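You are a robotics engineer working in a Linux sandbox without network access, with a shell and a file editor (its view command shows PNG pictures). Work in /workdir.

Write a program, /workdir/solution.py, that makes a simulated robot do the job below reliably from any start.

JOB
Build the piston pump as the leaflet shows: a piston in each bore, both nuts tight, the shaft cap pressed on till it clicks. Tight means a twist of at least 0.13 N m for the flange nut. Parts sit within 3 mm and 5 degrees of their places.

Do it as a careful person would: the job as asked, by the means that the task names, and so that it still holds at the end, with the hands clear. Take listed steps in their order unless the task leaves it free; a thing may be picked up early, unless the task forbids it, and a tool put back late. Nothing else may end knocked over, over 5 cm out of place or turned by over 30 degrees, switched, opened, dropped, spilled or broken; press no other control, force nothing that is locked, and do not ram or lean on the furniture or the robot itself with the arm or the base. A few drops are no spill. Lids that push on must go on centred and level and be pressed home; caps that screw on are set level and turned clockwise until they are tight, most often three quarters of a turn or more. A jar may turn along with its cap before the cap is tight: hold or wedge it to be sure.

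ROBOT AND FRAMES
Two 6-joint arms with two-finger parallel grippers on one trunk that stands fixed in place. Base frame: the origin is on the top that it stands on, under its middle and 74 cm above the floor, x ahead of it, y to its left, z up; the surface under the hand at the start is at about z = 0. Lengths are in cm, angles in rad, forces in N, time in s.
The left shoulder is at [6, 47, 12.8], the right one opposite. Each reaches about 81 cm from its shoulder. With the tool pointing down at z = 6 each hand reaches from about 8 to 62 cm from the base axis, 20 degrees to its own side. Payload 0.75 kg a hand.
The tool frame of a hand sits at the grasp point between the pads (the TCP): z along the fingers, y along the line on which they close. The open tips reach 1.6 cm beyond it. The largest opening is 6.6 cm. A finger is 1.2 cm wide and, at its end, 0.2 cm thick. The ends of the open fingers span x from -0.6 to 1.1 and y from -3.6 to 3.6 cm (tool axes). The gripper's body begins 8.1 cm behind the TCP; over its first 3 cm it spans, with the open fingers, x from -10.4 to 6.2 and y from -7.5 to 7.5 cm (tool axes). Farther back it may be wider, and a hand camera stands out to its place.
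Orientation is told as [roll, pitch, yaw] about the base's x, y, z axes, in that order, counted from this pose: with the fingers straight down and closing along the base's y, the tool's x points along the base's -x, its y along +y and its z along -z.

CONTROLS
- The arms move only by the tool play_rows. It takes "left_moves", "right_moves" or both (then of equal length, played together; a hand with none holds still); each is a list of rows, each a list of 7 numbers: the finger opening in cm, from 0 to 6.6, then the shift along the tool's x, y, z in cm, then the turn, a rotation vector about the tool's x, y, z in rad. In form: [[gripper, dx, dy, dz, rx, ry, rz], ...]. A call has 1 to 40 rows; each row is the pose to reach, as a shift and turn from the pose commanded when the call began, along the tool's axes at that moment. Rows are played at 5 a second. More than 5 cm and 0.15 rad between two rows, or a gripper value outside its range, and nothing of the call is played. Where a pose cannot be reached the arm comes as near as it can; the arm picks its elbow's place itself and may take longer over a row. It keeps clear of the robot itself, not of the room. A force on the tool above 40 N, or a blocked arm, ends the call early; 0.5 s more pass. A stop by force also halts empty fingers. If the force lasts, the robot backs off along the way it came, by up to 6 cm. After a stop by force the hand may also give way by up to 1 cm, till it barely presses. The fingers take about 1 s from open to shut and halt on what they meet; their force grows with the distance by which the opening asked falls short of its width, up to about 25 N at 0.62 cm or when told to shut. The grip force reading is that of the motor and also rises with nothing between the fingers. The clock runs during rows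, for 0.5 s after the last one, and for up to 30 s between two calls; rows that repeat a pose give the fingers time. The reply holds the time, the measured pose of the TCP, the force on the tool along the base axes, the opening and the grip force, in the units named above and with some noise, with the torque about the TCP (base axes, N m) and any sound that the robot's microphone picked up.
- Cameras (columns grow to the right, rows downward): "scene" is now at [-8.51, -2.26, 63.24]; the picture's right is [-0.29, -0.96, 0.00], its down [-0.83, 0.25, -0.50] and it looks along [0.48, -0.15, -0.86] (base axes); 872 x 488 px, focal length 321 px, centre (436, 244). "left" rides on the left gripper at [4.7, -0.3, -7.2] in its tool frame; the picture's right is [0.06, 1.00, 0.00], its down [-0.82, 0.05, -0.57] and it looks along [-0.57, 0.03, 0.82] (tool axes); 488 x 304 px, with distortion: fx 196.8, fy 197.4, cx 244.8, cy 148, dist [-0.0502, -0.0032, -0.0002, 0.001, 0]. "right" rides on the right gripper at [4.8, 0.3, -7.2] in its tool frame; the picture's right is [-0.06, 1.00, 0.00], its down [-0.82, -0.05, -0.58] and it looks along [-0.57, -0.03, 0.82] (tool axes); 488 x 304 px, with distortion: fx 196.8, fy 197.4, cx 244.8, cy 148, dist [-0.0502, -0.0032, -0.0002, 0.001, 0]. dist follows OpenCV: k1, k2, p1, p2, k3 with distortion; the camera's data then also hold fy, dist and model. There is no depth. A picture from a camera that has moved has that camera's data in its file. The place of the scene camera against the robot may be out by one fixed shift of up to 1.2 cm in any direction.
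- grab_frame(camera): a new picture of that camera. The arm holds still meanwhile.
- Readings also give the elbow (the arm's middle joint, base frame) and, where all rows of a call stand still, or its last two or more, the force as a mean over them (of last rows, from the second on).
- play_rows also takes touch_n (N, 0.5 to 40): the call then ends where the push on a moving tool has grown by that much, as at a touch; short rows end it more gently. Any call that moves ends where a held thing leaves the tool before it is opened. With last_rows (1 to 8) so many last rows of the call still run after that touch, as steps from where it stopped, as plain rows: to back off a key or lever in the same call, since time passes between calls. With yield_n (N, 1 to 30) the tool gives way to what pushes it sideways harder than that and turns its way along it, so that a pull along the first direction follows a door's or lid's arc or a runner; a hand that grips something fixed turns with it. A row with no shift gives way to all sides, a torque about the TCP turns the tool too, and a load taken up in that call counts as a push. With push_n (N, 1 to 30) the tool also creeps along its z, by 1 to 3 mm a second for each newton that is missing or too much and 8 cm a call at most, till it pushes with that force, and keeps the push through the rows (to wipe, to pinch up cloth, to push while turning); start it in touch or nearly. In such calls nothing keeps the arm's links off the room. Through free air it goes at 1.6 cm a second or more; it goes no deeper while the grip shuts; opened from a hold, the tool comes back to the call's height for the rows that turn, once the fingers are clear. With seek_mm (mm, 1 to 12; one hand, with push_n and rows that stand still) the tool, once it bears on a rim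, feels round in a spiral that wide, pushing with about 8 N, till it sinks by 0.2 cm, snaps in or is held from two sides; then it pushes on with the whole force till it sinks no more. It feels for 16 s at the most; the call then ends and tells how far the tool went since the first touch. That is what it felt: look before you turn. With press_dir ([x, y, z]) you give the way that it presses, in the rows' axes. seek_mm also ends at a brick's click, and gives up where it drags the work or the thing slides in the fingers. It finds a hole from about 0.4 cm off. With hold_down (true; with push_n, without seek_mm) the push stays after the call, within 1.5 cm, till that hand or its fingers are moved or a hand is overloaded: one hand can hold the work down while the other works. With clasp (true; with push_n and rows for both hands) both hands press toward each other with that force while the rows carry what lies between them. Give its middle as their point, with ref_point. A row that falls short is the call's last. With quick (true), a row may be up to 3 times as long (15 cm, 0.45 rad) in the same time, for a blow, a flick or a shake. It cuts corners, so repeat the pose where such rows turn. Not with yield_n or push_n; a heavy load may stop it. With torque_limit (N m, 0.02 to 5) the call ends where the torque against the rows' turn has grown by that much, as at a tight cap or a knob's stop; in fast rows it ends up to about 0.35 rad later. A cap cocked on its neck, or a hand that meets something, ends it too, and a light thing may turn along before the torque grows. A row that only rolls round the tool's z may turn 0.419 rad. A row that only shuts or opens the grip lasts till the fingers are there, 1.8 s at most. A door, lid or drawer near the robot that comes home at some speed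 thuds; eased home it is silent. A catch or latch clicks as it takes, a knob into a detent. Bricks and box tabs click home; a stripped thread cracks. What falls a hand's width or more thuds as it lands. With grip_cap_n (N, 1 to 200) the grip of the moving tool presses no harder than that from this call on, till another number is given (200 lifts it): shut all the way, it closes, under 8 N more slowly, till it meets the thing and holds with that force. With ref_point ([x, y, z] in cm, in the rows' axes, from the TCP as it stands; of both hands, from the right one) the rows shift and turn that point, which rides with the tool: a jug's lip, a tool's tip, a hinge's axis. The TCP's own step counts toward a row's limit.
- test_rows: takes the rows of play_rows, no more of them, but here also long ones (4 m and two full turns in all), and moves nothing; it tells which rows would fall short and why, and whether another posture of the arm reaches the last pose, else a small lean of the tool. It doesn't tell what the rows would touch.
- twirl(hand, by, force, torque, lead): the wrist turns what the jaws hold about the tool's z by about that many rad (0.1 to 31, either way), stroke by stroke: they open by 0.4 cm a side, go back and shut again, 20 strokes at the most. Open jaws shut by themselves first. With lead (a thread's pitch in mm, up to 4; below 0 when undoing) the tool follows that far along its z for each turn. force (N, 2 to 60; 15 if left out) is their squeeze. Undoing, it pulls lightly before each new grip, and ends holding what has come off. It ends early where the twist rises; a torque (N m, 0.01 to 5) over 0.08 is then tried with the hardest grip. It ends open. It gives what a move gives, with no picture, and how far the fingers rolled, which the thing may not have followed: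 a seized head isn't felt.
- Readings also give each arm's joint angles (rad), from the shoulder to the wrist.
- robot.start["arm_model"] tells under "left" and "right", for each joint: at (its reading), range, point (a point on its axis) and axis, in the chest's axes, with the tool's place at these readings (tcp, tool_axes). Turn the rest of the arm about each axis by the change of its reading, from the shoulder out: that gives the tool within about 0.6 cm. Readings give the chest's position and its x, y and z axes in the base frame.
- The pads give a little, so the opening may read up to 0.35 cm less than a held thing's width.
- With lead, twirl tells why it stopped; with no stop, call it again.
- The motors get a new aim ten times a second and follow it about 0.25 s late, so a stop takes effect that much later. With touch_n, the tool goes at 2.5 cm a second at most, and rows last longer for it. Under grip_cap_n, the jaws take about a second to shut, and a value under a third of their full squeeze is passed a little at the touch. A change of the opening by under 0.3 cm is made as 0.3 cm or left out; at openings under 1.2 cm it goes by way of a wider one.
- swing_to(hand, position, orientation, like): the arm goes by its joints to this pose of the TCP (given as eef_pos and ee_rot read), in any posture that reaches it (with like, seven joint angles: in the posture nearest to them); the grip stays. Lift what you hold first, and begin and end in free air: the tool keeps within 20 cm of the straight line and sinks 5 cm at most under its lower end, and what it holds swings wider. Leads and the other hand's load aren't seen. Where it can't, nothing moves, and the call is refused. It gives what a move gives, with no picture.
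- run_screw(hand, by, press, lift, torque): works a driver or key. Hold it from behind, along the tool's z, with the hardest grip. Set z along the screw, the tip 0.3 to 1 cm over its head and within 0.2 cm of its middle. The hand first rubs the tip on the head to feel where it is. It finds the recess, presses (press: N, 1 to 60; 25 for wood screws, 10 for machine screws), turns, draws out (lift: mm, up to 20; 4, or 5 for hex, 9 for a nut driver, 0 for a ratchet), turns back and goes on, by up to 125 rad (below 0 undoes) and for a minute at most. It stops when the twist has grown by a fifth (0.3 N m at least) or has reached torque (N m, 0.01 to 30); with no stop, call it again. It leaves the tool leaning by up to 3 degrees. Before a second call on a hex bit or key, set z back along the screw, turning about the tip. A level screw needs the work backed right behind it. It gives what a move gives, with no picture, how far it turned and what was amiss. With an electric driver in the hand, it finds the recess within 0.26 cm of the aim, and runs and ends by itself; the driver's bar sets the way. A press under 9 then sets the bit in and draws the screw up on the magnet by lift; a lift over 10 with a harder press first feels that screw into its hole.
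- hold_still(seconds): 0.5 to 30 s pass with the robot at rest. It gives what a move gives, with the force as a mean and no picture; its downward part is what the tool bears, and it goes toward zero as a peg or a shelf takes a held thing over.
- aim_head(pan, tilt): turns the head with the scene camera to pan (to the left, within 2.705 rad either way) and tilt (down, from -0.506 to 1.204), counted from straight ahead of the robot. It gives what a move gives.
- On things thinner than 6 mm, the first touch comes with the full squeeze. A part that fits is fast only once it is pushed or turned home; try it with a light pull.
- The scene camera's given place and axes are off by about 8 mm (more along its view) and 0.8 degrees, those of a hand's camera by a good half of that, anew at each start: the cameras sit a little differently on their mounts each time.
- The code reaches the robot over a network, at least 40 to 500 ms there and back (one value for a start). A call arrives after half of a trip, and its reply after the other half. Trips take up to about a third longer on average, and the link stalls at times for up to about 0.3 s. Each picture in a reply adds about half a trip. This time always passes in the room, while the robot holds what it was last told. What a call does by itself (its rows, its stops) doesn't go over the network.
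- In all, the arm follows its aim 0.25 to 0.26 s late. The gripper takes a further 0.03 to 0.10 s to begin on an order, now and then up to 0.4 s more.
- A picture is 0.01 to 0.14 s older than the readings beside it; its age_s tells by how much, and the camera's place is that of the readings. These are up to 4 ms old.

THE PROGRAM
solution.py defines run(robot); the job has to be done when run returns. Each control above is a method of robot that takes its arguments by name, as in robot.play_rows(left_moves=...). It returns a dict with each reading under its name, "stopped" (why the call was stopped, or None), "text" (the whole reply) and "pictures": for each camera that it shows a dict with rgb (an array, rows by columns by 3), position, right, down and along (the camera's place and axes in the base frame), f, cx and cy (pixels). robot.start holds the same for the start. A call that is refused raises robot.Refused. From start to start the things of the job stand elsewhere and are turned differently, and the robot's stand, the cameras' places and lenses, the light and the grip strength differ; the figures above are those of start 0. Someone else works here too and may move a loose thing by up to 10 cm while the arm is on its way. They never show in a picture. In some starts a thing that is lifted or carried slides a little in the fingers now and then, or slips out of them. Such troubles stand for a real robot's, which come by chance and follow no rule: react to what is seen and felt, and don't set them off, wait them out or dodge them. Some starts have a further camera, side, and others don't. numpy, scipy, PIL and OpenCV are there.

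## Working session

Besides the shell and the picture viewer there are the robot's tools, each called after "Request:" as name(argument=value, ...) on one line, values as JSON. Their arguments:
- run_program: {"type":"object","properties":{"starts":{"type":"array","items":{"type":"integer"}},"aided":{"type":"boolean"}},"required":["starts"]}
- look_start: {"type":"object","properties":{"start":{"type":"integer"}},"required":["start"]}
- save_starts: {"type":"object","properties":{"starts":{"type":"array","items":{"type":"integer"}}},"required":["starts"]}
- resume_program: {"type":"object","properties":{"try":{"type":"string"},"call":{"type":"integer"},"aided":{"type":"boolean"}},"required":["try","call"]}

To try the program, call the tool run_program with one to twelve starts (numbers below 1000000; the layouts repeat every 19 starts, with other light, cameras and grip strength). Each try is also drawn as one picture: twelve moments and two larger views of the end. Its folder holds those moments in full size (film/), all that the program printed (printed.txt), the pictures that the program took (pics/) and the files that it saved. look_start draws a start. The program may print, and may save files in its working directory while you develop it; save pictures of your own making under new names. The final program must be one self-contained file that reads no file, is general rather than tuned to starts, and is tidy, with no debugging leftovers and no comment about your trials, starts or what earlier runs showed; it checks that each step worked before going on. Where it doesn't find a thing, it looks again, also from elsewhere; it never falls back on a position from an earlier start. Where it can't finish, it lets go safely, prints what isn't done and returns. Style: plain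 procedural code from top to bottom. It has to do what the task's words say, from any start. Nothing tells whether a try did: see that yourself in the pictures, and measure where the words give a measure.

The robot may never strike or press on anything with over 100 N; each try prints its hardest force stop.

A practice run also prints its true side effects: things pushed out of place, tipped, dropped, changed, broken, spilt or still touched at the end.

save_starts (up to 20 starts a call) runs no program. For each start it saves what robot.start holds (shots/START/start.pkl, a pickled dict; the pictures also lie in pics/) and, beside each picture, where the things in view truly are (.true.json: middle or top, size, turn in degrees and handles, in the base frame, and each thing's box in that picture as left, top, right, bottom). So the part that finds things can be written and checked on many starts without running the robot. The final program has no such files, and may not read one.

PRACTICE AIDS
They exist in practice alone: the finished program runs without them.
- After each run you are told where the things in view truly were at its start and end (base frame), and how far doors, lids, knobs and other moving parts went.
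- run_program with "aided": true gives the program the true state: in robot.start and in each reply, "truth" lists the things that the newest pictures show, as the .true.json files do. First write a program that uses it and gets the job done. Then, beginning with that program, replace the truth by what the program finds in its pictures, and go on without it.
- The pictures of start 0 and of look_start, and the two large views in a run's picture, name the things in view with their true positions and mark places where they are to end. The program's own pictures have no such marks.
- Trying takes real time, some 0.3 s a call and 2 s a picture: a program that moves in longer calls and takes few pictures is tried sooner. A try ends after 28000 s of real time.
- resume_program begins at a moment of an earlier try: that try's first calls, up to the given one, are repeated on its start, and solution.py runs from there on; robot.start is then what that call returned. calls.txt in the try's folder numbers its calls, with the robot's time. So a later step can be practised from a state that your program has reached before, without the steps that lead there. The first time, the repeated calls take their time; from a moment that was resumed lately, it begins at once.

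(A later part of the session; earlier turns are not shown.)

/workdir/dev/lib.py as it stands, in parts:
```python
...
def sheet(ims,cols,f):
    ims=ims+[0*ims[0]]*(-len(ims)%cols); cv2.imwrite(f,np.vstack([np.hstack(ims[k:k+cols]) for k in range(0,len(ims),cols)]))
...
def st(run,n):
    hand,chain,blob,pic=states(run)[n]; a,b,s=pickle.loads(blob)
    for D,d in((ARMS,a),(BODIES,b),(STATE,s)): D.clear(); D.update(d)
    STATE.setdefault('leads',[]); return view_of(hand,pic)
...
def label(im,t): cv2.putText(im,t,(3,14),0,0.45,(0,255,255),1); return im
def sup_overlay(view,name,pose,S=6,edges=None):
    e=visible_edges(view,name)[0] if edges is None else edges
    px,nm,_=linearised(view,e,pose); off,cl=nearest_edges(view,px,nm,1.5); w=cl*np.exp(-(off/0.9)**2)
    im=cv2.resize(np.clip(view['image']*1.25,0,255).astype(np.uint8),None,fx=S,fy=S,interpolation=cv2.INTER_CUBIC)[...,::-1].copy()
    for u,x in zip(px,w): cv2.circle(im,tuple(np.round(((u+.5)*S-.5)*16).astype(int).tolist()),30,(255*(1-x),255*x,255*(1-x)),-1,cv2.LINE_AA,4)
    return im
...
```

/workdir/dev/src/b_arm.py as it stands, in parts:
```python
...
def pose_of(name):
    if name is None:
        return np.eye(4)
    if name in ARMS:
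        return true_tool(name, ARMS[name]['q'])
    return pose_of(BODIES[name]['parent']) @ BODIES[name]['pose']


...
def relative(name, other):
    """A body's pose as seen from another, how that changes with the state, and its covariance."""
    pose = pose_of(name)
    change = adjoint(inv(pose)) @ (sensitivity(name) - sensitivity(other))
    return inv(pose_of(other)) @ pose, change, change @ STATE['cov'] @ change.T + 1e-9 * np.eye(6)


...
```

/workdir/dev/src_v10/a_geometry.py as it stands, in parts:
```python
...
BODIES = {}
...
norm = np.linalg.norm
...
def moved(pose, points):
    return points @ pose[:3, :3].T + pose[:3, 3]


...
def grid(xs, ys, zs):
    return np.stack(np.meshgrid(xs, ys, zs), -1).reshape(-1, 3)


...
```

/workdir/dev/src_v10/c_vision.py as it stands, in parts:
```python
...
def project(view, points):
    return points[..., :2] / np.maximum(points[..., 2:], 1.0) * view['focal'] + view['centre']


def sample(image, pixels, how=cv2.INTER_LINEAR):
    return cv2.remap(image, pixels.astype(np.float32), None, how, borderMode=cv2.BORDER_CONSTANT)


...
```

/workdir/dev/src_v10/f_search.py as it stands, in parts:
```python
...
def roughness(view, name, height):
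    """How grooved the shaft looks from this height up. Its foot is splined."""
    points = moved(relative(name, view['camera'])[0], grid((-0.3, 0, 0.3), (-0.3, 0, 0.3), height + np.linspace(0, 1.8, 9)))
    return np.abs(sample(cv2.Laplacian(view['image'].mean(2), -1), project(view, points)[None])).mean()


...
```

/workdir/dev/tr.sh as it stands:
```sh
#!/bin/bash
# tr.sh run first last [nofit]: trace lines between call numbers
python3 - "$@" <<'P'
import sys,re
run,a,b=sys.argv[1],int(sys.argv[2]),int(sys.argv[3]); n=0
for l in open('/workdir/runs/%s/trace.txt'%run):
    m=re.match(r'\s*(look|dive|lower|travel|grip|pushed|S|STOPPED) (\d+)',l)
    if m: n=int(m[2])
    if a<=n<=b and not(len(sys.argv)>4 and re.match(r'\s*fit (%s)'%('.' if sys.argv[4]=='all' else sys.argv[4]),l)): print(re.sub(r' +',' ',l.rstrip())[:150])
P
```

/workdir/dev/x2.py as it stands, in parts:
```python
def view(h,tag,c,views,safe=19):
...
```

View /workdir/runs/065_start44/film.png

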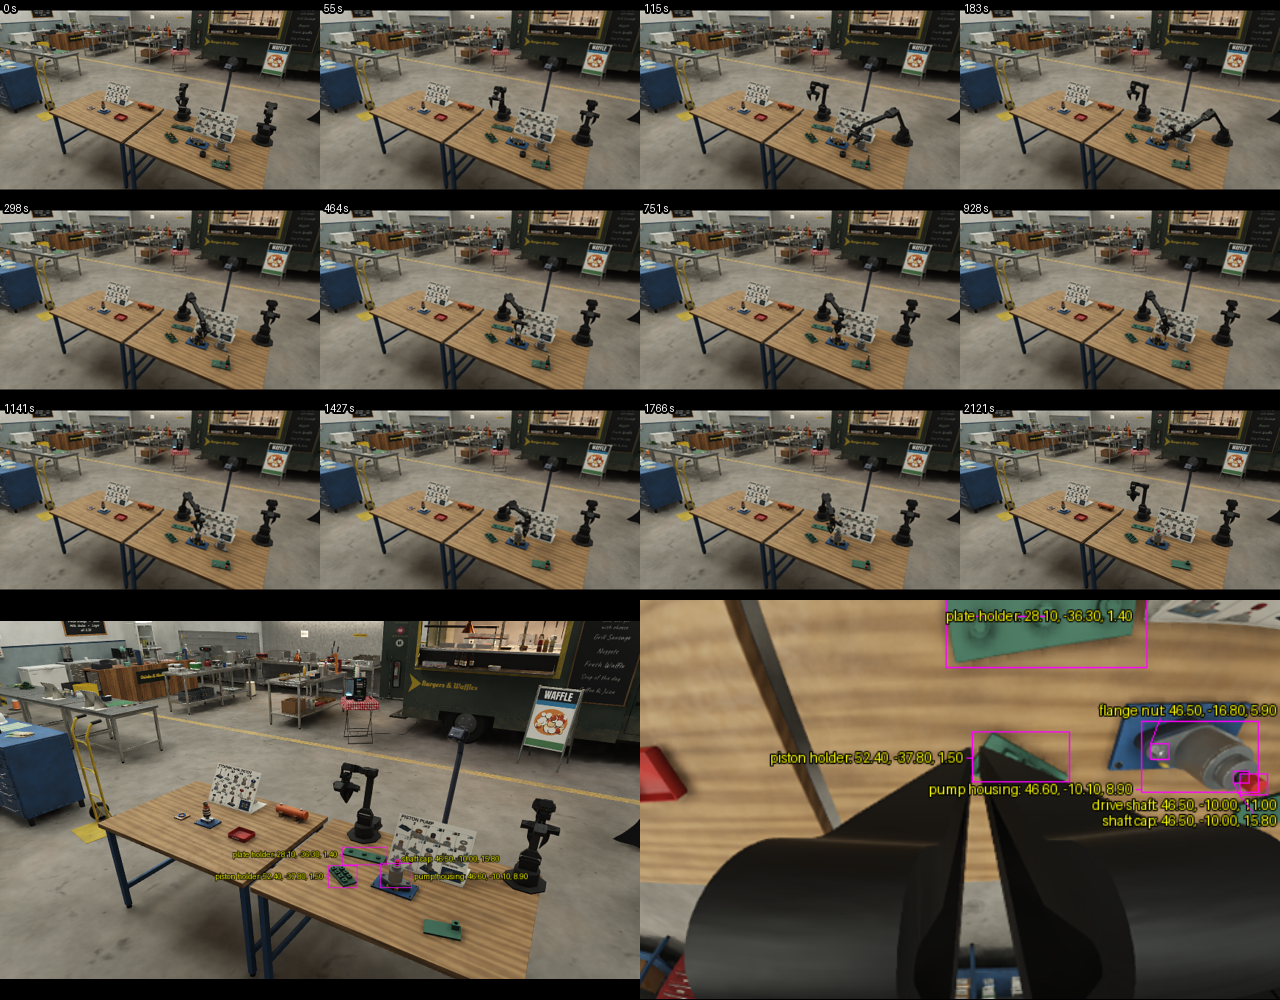

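```bash
cd /workdir/dev; cat g6.py; ./tr.sh 061_start38 400 470 'base|retainer|barrel|right fingers|ev|shaft rack|piston|plate|housing|collar' | cut -c1-110 | head -120
```

```text
from lib import *
ims=[]
for n in (405,410,414,422):
    v=st('061_start38',n)
    ims.append(label(sup_overlay(v,'shaft',relative('shaft',v['camera'])[0],4)[250:1050,850:1330].copy(),str(n)))
sheet(ims,4,'/tmp/a.jpg')
 look 400 left
 fit LOSE piston 3
 onseat piston 3 True [ 0.01 0.07 -0.01 -0.02 -0. -0. ]
 pressed 0.04843576175027664
== checkpoint s9 call 400 t 696.7 cpu 53
STEP 10 shaft
TAKE shaft right tilt 0.15 [ 18.98 -31.68 1.21]
 travel 401 left [32. 47. 36.] miss [-0.33 0.06 0.11] t 702.8
 travel 402 right [ 19.18 -31.47 16.89] miss [-0.32 0.08 -0.12] t 705.9
 look 403 right
 fit shaft 0.50/0.85 [-0.08 0.04 -0.08 -0.01 -0. 0.01]
 fit shaft 0.52/0.85 [-0.14 0.08 -0.08 -0. 0. 0.01]
 dive 404 [ 1.9 -1.1 0.9] rot [2. 0. 2.] n 3 trim [ 3. -1. 5. -0. -3. 3.]
 look 405 right
 fit shaft 0.50/0.85 [-0.03 0. -0.1 -0. -0. 0. ]
 fit shaft 0.51/0.85 [-0.04 0.02 -0.11 -0. 0. 0.01]
 dive 406 [-1. -0.2 -1.7] rot [-1. -1. -5.] n 4 trim [ 3. -0. 2. -1. -2. 5.]
 dive 407 [ 0. 0.7 -0.3] rot [-1. 0. -0.] n 5 trim [ 2. -0. 2. -1. -1. 4.]
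 grip 408 0 -> width 1.51 force 28.1
 slide 409 [ 19.07 -31.37 12.99]
 look 410 right
 fit shaft 0.35/0.93 [ 0.05 0.1 -0.04 0.02 -0. 0. ]
 fit shaft 0.37/0.93 [ 0.01 0.13 -0.52 0.01 -0. 0. ]
 fit shaft 0.37/0.93 [-0.02 0.17 -0.43 0.02 0.01 0. ]
 hold False [-1.43 0.01 -7.83 -0.19 0.08 -2.39]
PUT shaft barrel [ 0. 0. 1. 0. 0. -1.5]
 travel 411 right [23.05 0.35 20.97] miss [0.09 0.11 0.05] t 723.0
 look 412 right
 fit shaft 0.35/0.93 [0.03 0.11 0.2 0.02 0.01 0. ]
 fit shaft 0.38/0.93 [0.04 0.09 0.27 0.03 0.01 0. ]
 fit shaft 0.35/0.93 [ 0.15 -0.03 0.03 0. -0.01 0. ]
 hold False [-1.43 0.01 -7.83 -0.19 0.08 -2.39]
 dive 413 [-0.1 0.6 -1.3] rot [ 1. -4. 1.] n 1 trim [ 1. -1. -2. -4. 2. 1.]
 look 414 right
 fit shaft 0.33/0.93 [ 0.11 0.07 0.1 0.01 -0.02 0. ]
 fit shaft 0.36/0.93 [-0.12 0.36 -1.38 0.06 0.03 0. ]
 fit shaft 0.35/0.93 [-0.16 0.36 -1.21 0.07 0.05 0.03]
 hold False [-1.43 0.01 -7.83 -0.19 0.08 -2.39]
 dive 415 [ 1.3 0.1 -0.9] rot [ 6. 1. -1.] n 2 trim [ 0. -6. 5. -3. -3. 0.]
 dive 416 [-0.4 0.3 1.7] rot [-1. 2. -1.] n 3 trim [-0. -5. 4. -2. -3. 0.]
 dive 417 [-0.2 -0.3 0.6] rot [ 1. 2. -1.] n 4 trim [-0. -5. 5. -1. -3. 0.]
 dive 418 [-0.2 -0.2 1.7] rot [-3. 3. -2.] n 4 trim [-0. -5. 5. -1. -3. 0.]
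 lower 419 [23.04 0.32 16.84] lag [0. 0. 1.] [1.9, 3.8, 8.6]
 lower 420 [23.16 0.47 16.83] lag [ 2.3 -0.5 8.5] [1.3, 2.7, 11.3]
 lower 421 [23.16 0.46 16.82] lag [ 2.4 -0.6 11.9] [1.5, 4.9, 17.3]
 pushed 421 left 3.14 [ 4.2 -0.6 31.4]
 look 422 right
 fit shaft 0.27/0.86 [ 0.06 0.14 -0.05 0.02 -0. 0. ]
 fit shaft 0.32/0.86 [ 0.05 0.15 -1.25 0.01 -0.01 0. ]
 fit shaft 0.30/0.86 [-0.11 0.28 -1.58 0.03 0.02 -0.03]
 hold False [-1.43 0.01 -7.83 -0.19 0.08 -2.39]
 slide 423 [23.13 0.42 19.52]
 look 424 right
 fit shaft 0.37/0.93 [ 0.1 -0.01 0.23 0.01 0.01 0. ]
 fit shaft 0.39/0.93 [ 0.1 -0.01 0.26 0.02 0.01 0. ]
 fit shaft 0.35/0.93 [ 0.24 -0.11 -0.07 -0.01 -0.03 0.01]
 hold False [-1.43 0.01 -7.83 -0.19 0.08 -2.39]
!! MISHAP shaft ['carry', 'put', 'insert'] [23.12 0.44 11.55]
== checkpoint mishap424 call 424 t 741.7 cpu 56
!! STOPPED 425 stopped in row 7 (right hand): the held thing left the tool; the commanded pose is now the
!! TEXT heard: thud
 fit LOSE shaft
 grip 426 1.2 -> width 1.2 force 0.1
 slide 427 [32.1 0.11 20.92]
 LOOK AT [32.09 0.01 0. ] 24 0
 travel 429 right [27.72 -7.86 24. ] miss [ 0.07 -0.08 -0.02] t 752.0
 look 430 right
 LOOK AT [35.9 1.19 2.15] 8 0
 travel 431 right [34.32 -1.36 10.15] miss [-0.04 0.02 -0.35] t 759.6
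 look 432 right
 fit LOSE shaft
 fit shaft 0.59/1.00 [ 0.19 0.51 -0.09 0.1 -0.04 -0. ]
 fit shaft 0.57/1.00 [ 0.17 0.65 -1.65 0.09 -0.04 -0. ]
 fit shaft 0.59/1.00 [-0.23 0.53 -1.43 0.1 0.04 0. ]
 fit shaft 0.44/1.00 [ 0.57 0.09 -1.88 0.03 -0.07 -0. ]
 fit shaft 0.74/1.00 [ 0.11 0.43 -0.11 0.1 -0.03 -0.47]
 fit shaft 0.74/1.00 [ 1.45 0.82 0.41 0.1 -0.05 -0.46]
 fit shaft 0.72/1.00 [-0.67 0.02 -0.42 0.01 0.34 -0.49]
 fit shaft 0.71/1.00 [ 0.39 -0.52 -1.01 0.02 0.32 -0.51]
 fit shaft 0.72/1.00 [ 0.24 0.63 -1.65 0.11 -0.04 -0.45]
 fit shaft 0.61/1.00 [ 2.5 -1.48 -3.04 -0.05 0.01 -0.06]
 fit shaft 0.72/1.00 [-0.42 0.58 -1.42 0.1 0.02 0.47]
 fit shaft 0.55/1.00 [ 5.3 -2.4 -1.35 -0.03 -0.16 0.11]
 fit shaft 0.72/1.00 [ 1.46 0.97 -1.18 0.07 -0.09 0.53]
 fit shaft 0.73/1.00 [ 0.64 0.05 -2.03 0.11 0.19 -0.45]
 LOOK AT [35.9 1.19 2.15] 8 0.9
 travel 433 right [36.92 -1.63 10.15] miss [-0.08 0.08 -0.17] t 765.9
 look 434 right
 fit shaft 0.53/1.00 [-0.32 -0.11 -0.08 -0.01 0.02 -0. ]
 fit shaft 0.57/1.00 [-0.39 -0.17 -0.07 -0.02 0.03 -0. ]
!! FOUND shaft None [31.13 0.75 0.78 -0.11 1.55 0.11]
TAKE shaft left tilt 1.60 [31.13 0.75 0.78]
 travel 435 right [ 32. -47. 36.] miss [ 0.05 0.18 -0.18] t 772.0
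 travel 436 left [38.76 1.82 14.15] miss [-0.09 0.35 0.21] t 777.1
 look 437 left
 fit left fingers 0.87/1.00 [ 0. -0. -0. 0. -0. 0.]
 fit shaft 0.62/0.69 [ 0.03 -0.12 0.07 -0.01 0.01 -0. ]
 fit shaft 0.78/0.69 [ 0.2 -0.22 0.14 -0.02 0.02 0.45]
 dive 438 [4.4 0.3 0.7] rot [ 8. -4. 2.] n 1 trim [ -4. -16. 30. 9. -14. -9.]
 look 439 left
 fit left fingers 0.92/1.00 [ 0. -0. -0. 0. -0. 0.]
 fit shaft 0.62/0.69 [-0.01 -0. 0.14 -0. 0. -0. ]
 fit shaft 0.59/0.69 [-0.04 -0.01 0.11 -0.01 0. -0.05]
 dive 440 [0.1 0.6 0.3] rot [ 0. 3. -3.] n 2 trim [ -4. -15. 29. 8. -13. -7.]
 grip 441 0 -> width 1.51 force 27.8
 slide 442 [38.95 1.65 5.7 ]
 look 443 left
 fit shaft 0.77/0.61 [ 0.16 -0.07 -0.04 -0.01 -0.01 -0. ]
 fit shaft 0.77/0.61 [ 0.18 -0.07 -0.03 -0.01 -0.02 -0. ]
 fit shaft 0.78/0.61 [ 0.24 -0.07 -0.18 -0.01 -0.04 -0. ]
 hold True [-7.83 -0.04 -1.19 -0. 1.59 0.01]
!! MISHAP shaft [] [31.23 0.4 4.23]
== checkpoint mishap443 call 443 t 786.2 cpu 67
 travel 444 left [47. -9. 11.41] miss [-0.53 -0.07 0.47] t 793.6
 lower 445 [47.24 -9.16 10.46] lag [2.7 0.9 2.1] [5.6, -7.0, -0.5]
 lower 446 [47.03 -9.13 9.93] lag [ 2.8 -0.1 1.8] [5.6, -7.2, -1.2]
 lower 447 [46.99 -9.04 9.48] lag [ 2.6 -0.3 2.5] [5.2, -6.4, -0.1]
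 lower 448 [46.99 -8.97 9.16] lag [ 2.1 -0.1 3.8] [4.3, -6.1, -1.1]
 lower 449 [46.92 -8.93 7.99] lag [ 1.1 -0.4 -4.7] [1.4, -1.9, 1.5]
 lower 450 [47.08 -9.11 7.41] lag [ 2.9 -0.4 1.2] [1.4, -2.2, 3.6]
```

```bash
cd /workdir/dev; python3 g6.py && ls -la /tmp/a.jpg
```

```text
-rw-r--r-- 1 agent agent 229159 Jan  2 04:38 /tmp/a.jpg
```

View /tmp/a.jpg

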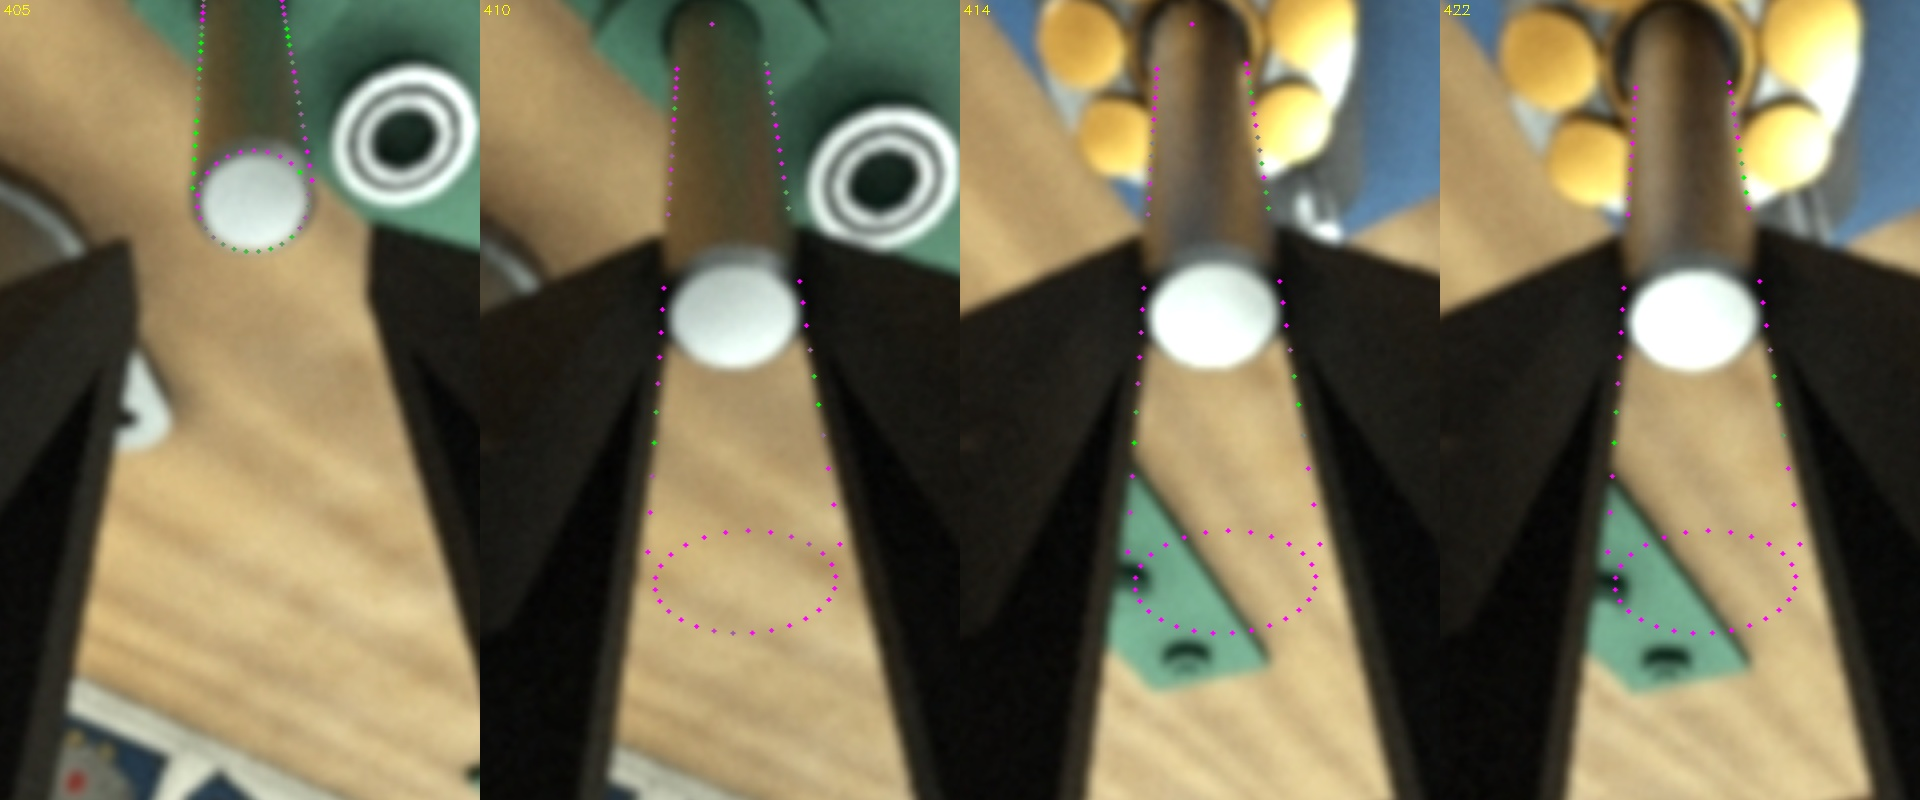

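```bash
cd /workdir/dev; cat /tmp/redo.log | grep 061; python3 - <<'E'
import re,glob
for d in sorted(glob.glob('../runs/061_*')):
    n=0;name='';L=[]
    for l in open(d+'/trace.txt'):
        m=re.match(r'\s*look (\d+)',l)
        if m:n=int(m[1])
        m=re.match(r'TAKE (.*?) (left|right)',l)
        if m:name=m[1]
        if 'hold False' in l: L.append((name,n))
    print(d[-7:],L)
E
```

```text
061_start49 [1172] 1173 190
061_start38 [1096] 1097 230
061_start52 [715] 716 175
061_start40 [856] 857 187
061_start44 [698] 699 190
061_start51 [817] 818 174
061_start50 [1008] 1009 206
061_start47 [883] 884 190
061_start42 [914] 915 200
061_start41 [789] 790 165
start38 [('piston 6', 203), ('shaft', 410), ('shaft', 412), ('shaft', 414), ('shaft', 422), ('shaft', 424)]
start40 [('piston 5', 287), ('piston 5', 289)]
start41 []
start42 []
start44 [('collar', 146), ('piston 6', 263)]
start45 []
start47 []
start48 []
start49 [('piston 7', 336)]
start50 [('piston 3', 399), ('piston 3', 428), ('piston 3', 430), ('piston 3', 454)]
start51 []
start52 []
```

```bash
cd /workdir/dev; cat > g9.py <<'E'
from lib import *
ims=[]
for r,name,n in ((38,'piston 6',203),(40,'piston 5',287),(40,'piston 5',289),(44,'collar',146),(44,'piston 6',263),(49,'piston 7',336),(50,'piston 3',399),(50,'piston 3',428),(50,'piston 3',430),(50,'piston 3',454)):
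    v=st('061_start%d'%r,n)
    ims.append(label(sup_overlay(v,name,relative(name,v['camera'])[0],4)[250:750,900:1280].copy(),'%d %d'%(r,n)))
sheet(ims,5,'/tmp/a.jpg')
E
python3 g9.py; for a in "38 195 206" "40 280 296" "50 392 402" "50 424 432"; do set -- $a; echo == $1; ./tr.sh 061_start$1 $2 $3 'base|retainer|barrel|fingers|left|right|ev|.*rack' | grep -E "hold|!!|fit|look|pushed" | cut -c1-100 | tail -12; done
```

```text
== 38
 fit piston 6 0.53/0.84 [ 0.2 0.12 -0.07 0.02 -0.04 -0.01]
 hold True [-0.84 0.03 -4.92 -0.01 0.11 -0.3 ]
 look 201 left
 fit piston 6 0.50/0.83 [ 0.02 0.02 -0.02 0. 0. -0. ]
 fit piston 6 0.51/0.83 [ 0.03 0.04 -0.06 0. 0. 0. ]
 fit piston 6 0.52/0.83 [ 0.06 0.07 -0.11 0.01 0.01 0. ]
 hold True [-0.81 0.05 -4.94 -0.01 0.12 -0.3 ]
 look 203 left
 fit piston 6 0.37/0.82 [ 0. -0.01 -0.01 -0. 0. 0. ]
 fit piston 6 0.40/0.82 [ 0.03 -0.02 -0.03 -0.01 -0. -0. ]
 fit piston 6 0.44/0.82 [ 0.05 -0.09 -0.02 -0.02 -0.01 0.03]
 hold False [-0.81 0.05 -4.94 -0.01 0.12 -0.3 ]
== 40
 pushed 286 left 1.36 [ 0.9 -1.8 13.6]
 look 287 left
 fit piston 5 0.33/0.53 [ 0.15 -0.13 0.03 -0.01 -0.04 -0.01]
 fit piston 5 0.37/0.53 [-0.05 -0.12 0.98 -0. 0.01 -0. ]
 fit piston 5 0.51/0.53 [ 0.61 -0.07 -0.14 -0.02 0.16 0.05]
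 hold False [-1.35 -0.22 -5.14 -0.06 0.34 0.05]
 look 289 left
 fit piston 5 0.38/0.72 [-0.4 0.06 -0.08 0.02 0.09 0. ]
 fit piston 5 0.40/0.72 [ 0.61 0.17 1.29 0.03 -0.12 -0.01]
 fit piston 5 0.40/0.72 [-0.65 0.06 0.22 0.02 0.28 0. ]
 hold False [-1.35 -0.22 -5.14 -0.06 0.34 0.05]
!! MISHAP piston 5 ['carry', 'put', 'insert'] [21.93 -0.95 11.05]
== 50
 pushed 398 left 2.21 [ 4.3 -2.1 22.1]
 look 399 right
 fit piston 3 0.39/0.69 [ 0.43 -0.13 0.2 -0.03 -0.09 0. ]
 fit piston 3 0.49/0.69 [ 0.45 -0.14 0.22 -0.03 -0.09 0. ]
 fit piston 3 0.59/0.69 [ 0.52 -0.17 0.23 -0.04 -0.11 0.01]
 hold False [-2.58 -0.08 -4.04 -0.76 0.15 -2.58]
 look 401 right
 fit piston 3 0.50/0.82 [ 0.66 -0.24 0.25 -0.06 -0.13 0. ]
 fit piston 3 0.53/0.82 [ 0.66 -0.24 0.25 -0.06 -0.13 0. ]
 fit piston 3 0.57/0.82 [ 0.68 -0.24 0.26 -0.06 -0.14 0.01]
 hold True [-3.03 -0.16 -3.45 -0.95 0.18 -2.52]
== 50
 pushed 427 left 2.77 [ 6.4 -1.2 27.7]
 look 428 right
 fit piston 3 0.22/0.85 [ 0.14 -0.03 0.01 -0.02 -0.05 0. ]
 fit piston 3 0.32/0.85 [ 0.06 0.02 1.76 0. -0.04 0. ]
 fit piston 3 0.40/0.85 [ 0.84 -0.36 0.15 -0.06 -0.19 0.03]
 hold False [-3.02 -0.18 -3.31 -0.97 0.17 -2.51]
 look 430 right
 fit piston 3 0.37/0.85 [ 0.65 -0.09 0.11 -0.03 -0.16 0.01]
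 fit piston 3 0.37/0.85 [ 0.66 -0.09 0.12 -0.03 -0.16 0.01]
 fit piston 3 0.43/0.85 [ 0.95 -0.21 0.18 -0.04 -0.19 0.05]
 hold False [-3.02 -0.18 -3.31 -0.97 0.17 -2.51]
!! MISHAP piston 3 ['carry', 'put', 'insert'] [28. -3.06 10.83]
```

View /tmp/a.jpg

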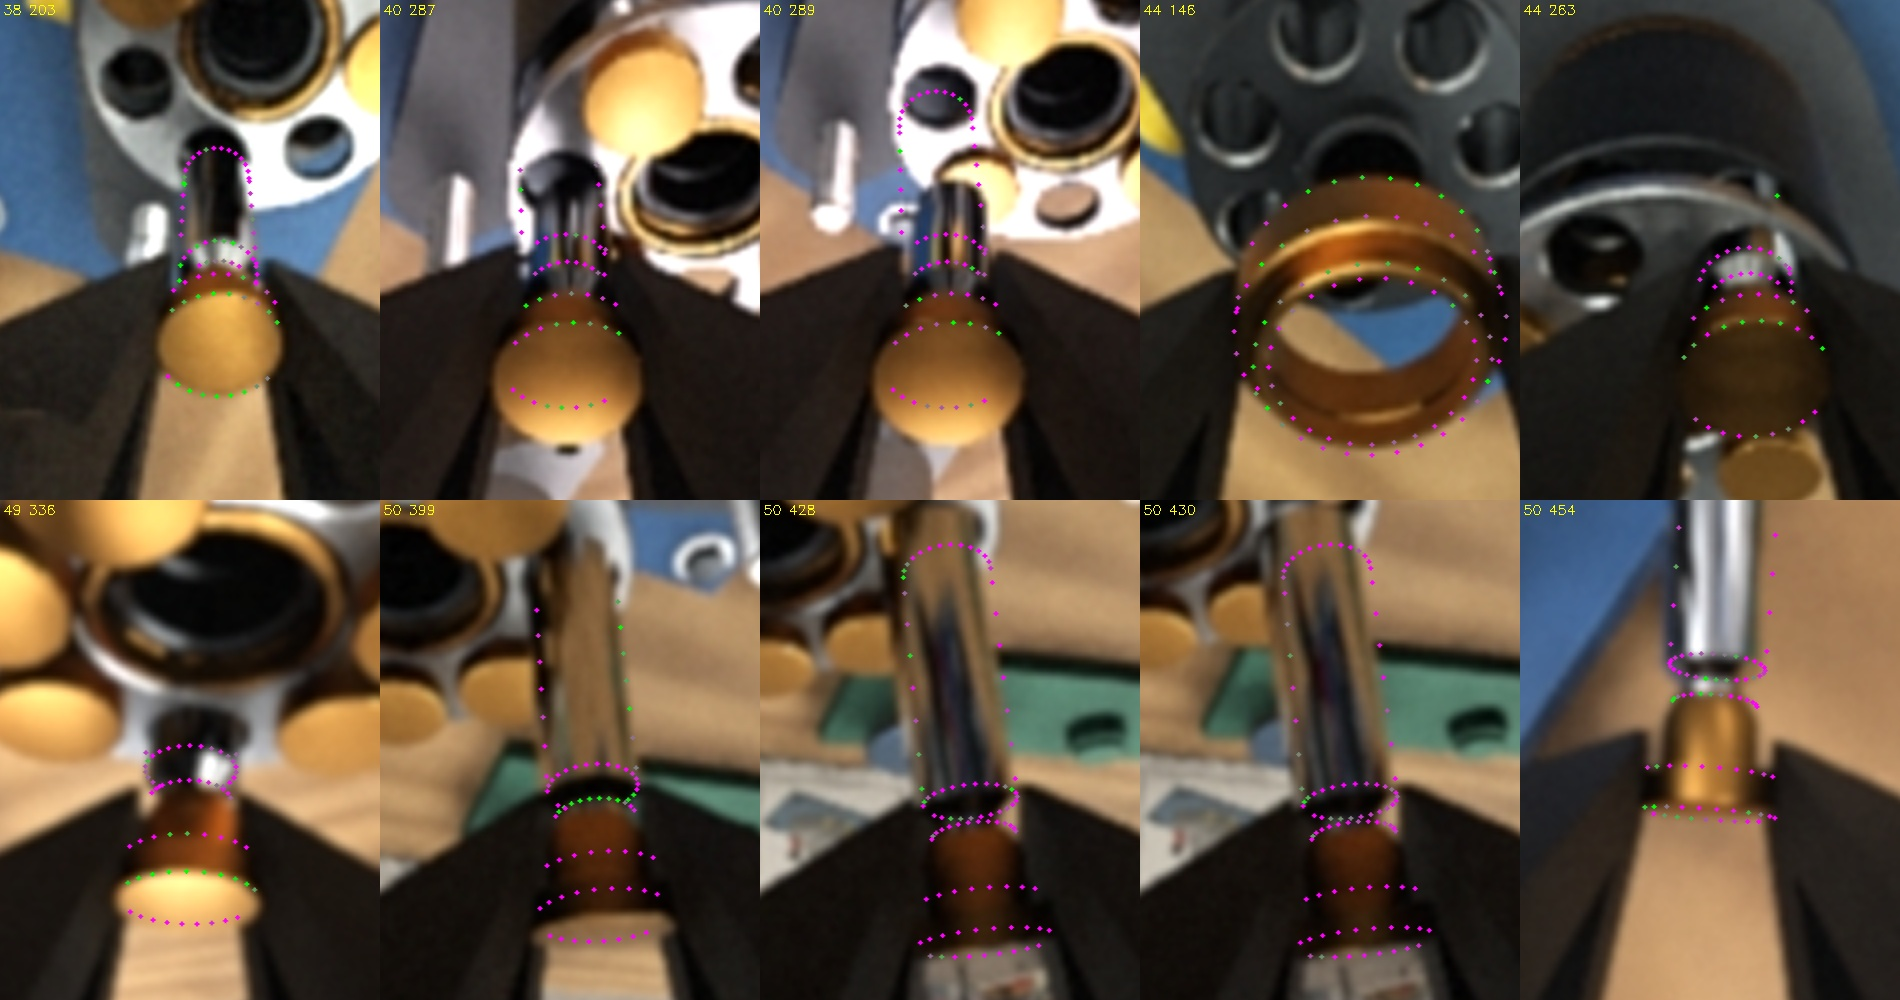

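```bash
cd /workdir/dev; grep -n "FOUND shaft None\|FOUND shaft shaft" ../runs/0[56]*/trace.txt | cut -c1-150; ./tr.sh 061_start38 450 520 all | grep -E "look|!!|TAKE|PUT|rests" | cut -c1-100; cat > g9.py <<'E'
from lib import *
ims=[]
for r,n in ((38,432),(38,434),(38,437),(38,443),(38,457),(38,459)):
    v=st('061_start%d'%r,n)
    im=cv2.resize(np.clip(v['image']*1.2,0,255).astype(np.uint8),None,fx=3,fy=3,interpolation=cv2.INTER_CUBIC)[...,::-1].copy()
    ims.append(label(im[100:700,500:1130].copy(),'%d %d'%(r,n)))
sheet(ims,3,'/tmp/a.jpg')
E
python3 g9.py
```

```text
../runs/061_start38/trace.txt:1278:!! FOUND shaft None [31.13  0.75  0.78 -0.11  1.55  0.11]
../runs/061_start38/trace.txt:1353:!! FOUND shaft None [ 33.59 -11.07   1.09   0.86   1.45  -0.82]
../runs/061_start38/trace.txt:1412:!! FOUND shaft None [ 33.54 -11.11   1.08   0.86   1.45  -0.82]
../runs/061_start38/trace.txt:1472:!! FOUND shaft None [ 33.51 -11.15   1.05   0.86   1.44  -0.82]
../runs/061_start38/trace.txt:1534:!! FOUND shaft None [ 33.49 -11.1    0.96   0.8    1.48  -0.89]
 look 455 right
 look 457 right
 look 459 right
!! FOUND shaft None [ 33.59 -11.07 1.09 0.86 1.45 -0.82]
TAKE shaft right tilt 0.85 [ 33.59 -11.07 1.09]
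 look 461 right
 look 464 right
!! MISHAP shaft ['carry', 'take', 'check_place'] [ 33.61 -11.06 1.09]
 look 468 right
 look 470 right
 look 472 right
!! FOUND shaft None [ 33.54 -11.11 1.08 0.86 1.45 -0.82]
TAKE shaft right tilt 0.85 [ 33.54 -11.11 1.08]
 look 474 right
 look 477 right
!! MISHAP shaft ['carry', 'take', 'check_place'] [ 33.53 -11.09 1.04]
 look 481 right
 look 483 right
 look 485 right
!! FOUND shaft None [ 33.51 -11.15 1.05 0.86 1.44 -0.82]
TAKE shaft right tilt 0.85 [ 33.51 -11.15 1.05]
 look 487 right
 look 490 right
!! MISHAP shaft ['carry', 'take', 'check_place'] [ 33.53 -11.13 1.05]
 look 494 right
 look 496 right
 look 498 right
!! FOUND shaft None [ 33.49 -11.1 0.96 0.8 1.48 -0.89]
TAKE shaft right tilt 1.00 [ 33.49 -11.1 0.96]
 look 501 right
 look 503 right
 look 507 right
PUT shaft shaft rack [5.5 2.2 1.2 0. 0. 1.35]
 look 510 right
 look 512 right
```

View /tmp/a.jpg

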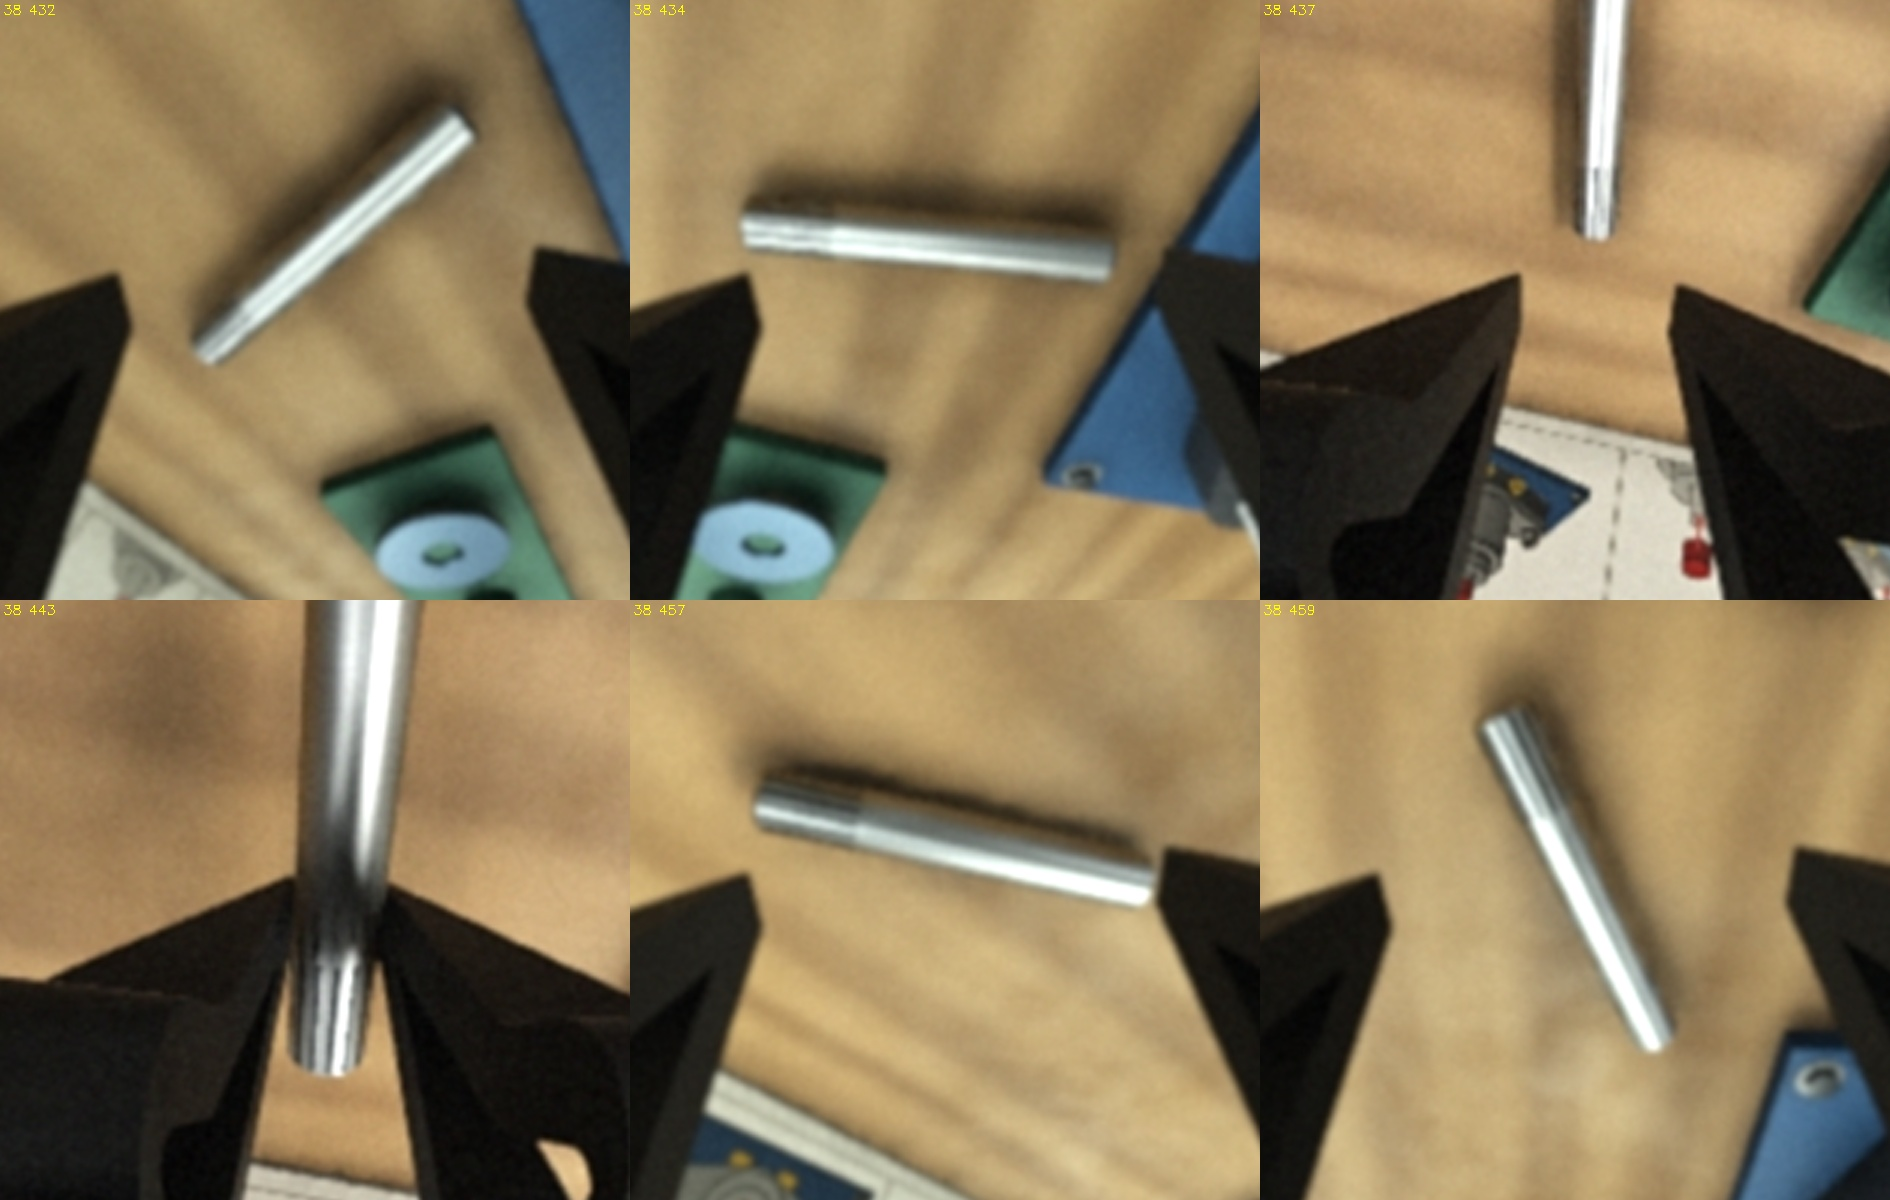

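```bash
cd /workdir/dev; cat > g9.py <<'E'
from lib import *
def step(view,name,z0,z1):
    pose=relative(name,view['camera'])[0]
    mid=moved(pose,np.array([0,0,5.4])); across=np.cross(pose[:3,2],mid); across/=norm(across)
    def prof(z):
        pts=moved(pose,grid((0,),(0,),z+np.linspace(-0.4,0.4,5)))[:,None]+across*np.linspace(-0.6,0.6,13)[:,None]
        return sample(view['image'].mean(2),project(view,pts)).mean(0)
    a,b=prof(z0),prof(z1)
    return min(np.abs(a[2:-2]-b[k:k+9]).mean() for k in range(5)), np.abs(a-b).mean(), np.abs(np.diff(a,2)).mean()-np.abs(np.diff(b,2)).mean()
ims=[]
for n in (432,434,437,439,457,459,461,470,472,483,485,496,498,501,503):
    v=st('061_start38',n)
    if 'shaft' not in BODIES: print(n,'none'); continue
    print(n,'rough %.1f %.1f'%(roughness(v,'shaft',0.4),roughness(v,'shaft',8.6)),'foot',np.round(step(v,'shaft',1.7,3.5),1),'top',np.round(step(v,'shaft',9.1,7.3),1),pose_of('shaft')[:3,3],pose_of('shaft')[:3,2])
    if n in (432,434,457,459,461,464): ims.append(label(sup_overlay(v,'shaft',relative('shaft',v['camera'])[0],3)[0:600,500:1130].copy(),str(n)))
v=st('061_start38',464); print('shaft' in BODIES); ims.append(label(sup_overlay(v,'shaft',relative('shaft',v['camera'])[0],3)[0:600,500:1130].copy(),'464'))
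sheet(ims,3,'/tmp/a.jpg')
E
python3 g9.py;  ./tr.sh 061_start38 460 465 | cut -c1-100
```

```text
432 none
434 rough 5.3 9.1 foot [12.2 12.9 -3.8] top [16.1 23.2 -1. ] [31.209  1.087  0.546] [0.991 0.129 0.042]
437 rough 8.1 31.4 foot [17.1 25.1 -1.6] top [27.7 25.8 -0.3] [31.134  0.748  0.779] [0.99  0.138 0.023]
439 rough 1.8 27.4 foot [ 96.  102.1 -19.3] top [23.8 20.5 25.2] [31.155  0.725  0.831] [0.989 0.146 0.011]
457 none
459 rough 9.8 8.3 foot [ 2.7  2.8 -1.5] top [10.1 28.3  5.8] [ 33.48  -11.291   0.79 ] [ 0.476 -0.879 -0.005]
461 rough 11.3 8.9 foot [ 6.5  6.1 -0.5] top [ 9.4 11.   1.8] [ 33.59  -11.073   1.093] [ 0.479 -0.877 -0.05 ]
470 none
472 rough 9.6 7.9 foot [ 3.3  3.2 -1.6] top [10.6 26.4  4.9] [ 33.354 -11.398   0.803] [ 0.477 -0.879 -0.006]
483 none
485 rough 10.3 8.6 foot [ 3.1  3.6 -1.6] top [11.5 29.9  4.9] [ 33.248 -11.348   0.848] [ 0.482 -0.876 -0.015]
496 none
498 rough 8.7 8.4 foot [ 3.5  3.9 -0.8] top [11.  31.7  2.7] [ 33.295 -11.292   0.718] [ 0.472 -0.881  0.001]
501 rough 13.8 5.8 foot [7.  6.9 0.3] top [33.4 34.5 -0.5] [ 33.493 -11.098   0.964] [ 0.475 -0.879 -0.036]
503 rough 10.4 7.2 foot [ 4.4  4.2 -0.3] top [65.1 62.8  0.6] [ 33.482 -11.097   0.972] [ 0.472 -0.881 -0.024]
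True
 travel 460 right [ 41.1 -24.84 13.93] miss [-0.11 0.14 -0.06] t 832.9
 look 461 right
 fit right fingers 0.74/1.00 [ 0. -0. -0. 0. -0. -0.]
 fit shaft 0.57/0.70 [-0.04 0.54 0. 0.01 -0. 0.01]
 fit shaft 0.60/0.70 [-0.08 0.54 0. 0.01 -0.01 0. ]
 travel 462 right [ 37.43 -18.07 6.39] miss [ 0.12 -0.03 0.03] t 835.4
 dive 463 [ 0.7 -0.1 1.2] rot [-2. 4. -8.] n 1 trim [-0. -0. 6. 3. -6. 3.]
 look 464 right
 fit right fingers 0.78/1.00 [ 0. -0. -0. -0. -0. -0.]
 fit shaft 0.37/0.97 [ 0.09 -0.08 -0.16 0. -0.01 -0. ]
 fit shaft 0.37/0.97 [ 0.1 -0.08 -0.18 0. -0.01 0.02]
!! MISHAP shaft ['carry', 'take', 'check_place'] [ 33.61 -11.06 1.09]
== checkpoint mishap464 call 464 t 837.3 cpu 77
 fit LOSE shaft
 grip 465 3.9699999999999998 -> width 3.99 force 0.1
 slide 466 [ 37.29 -18.26 7.88]
 LOOK AT [ 33.61 -11.06 0. ] 24 0
```

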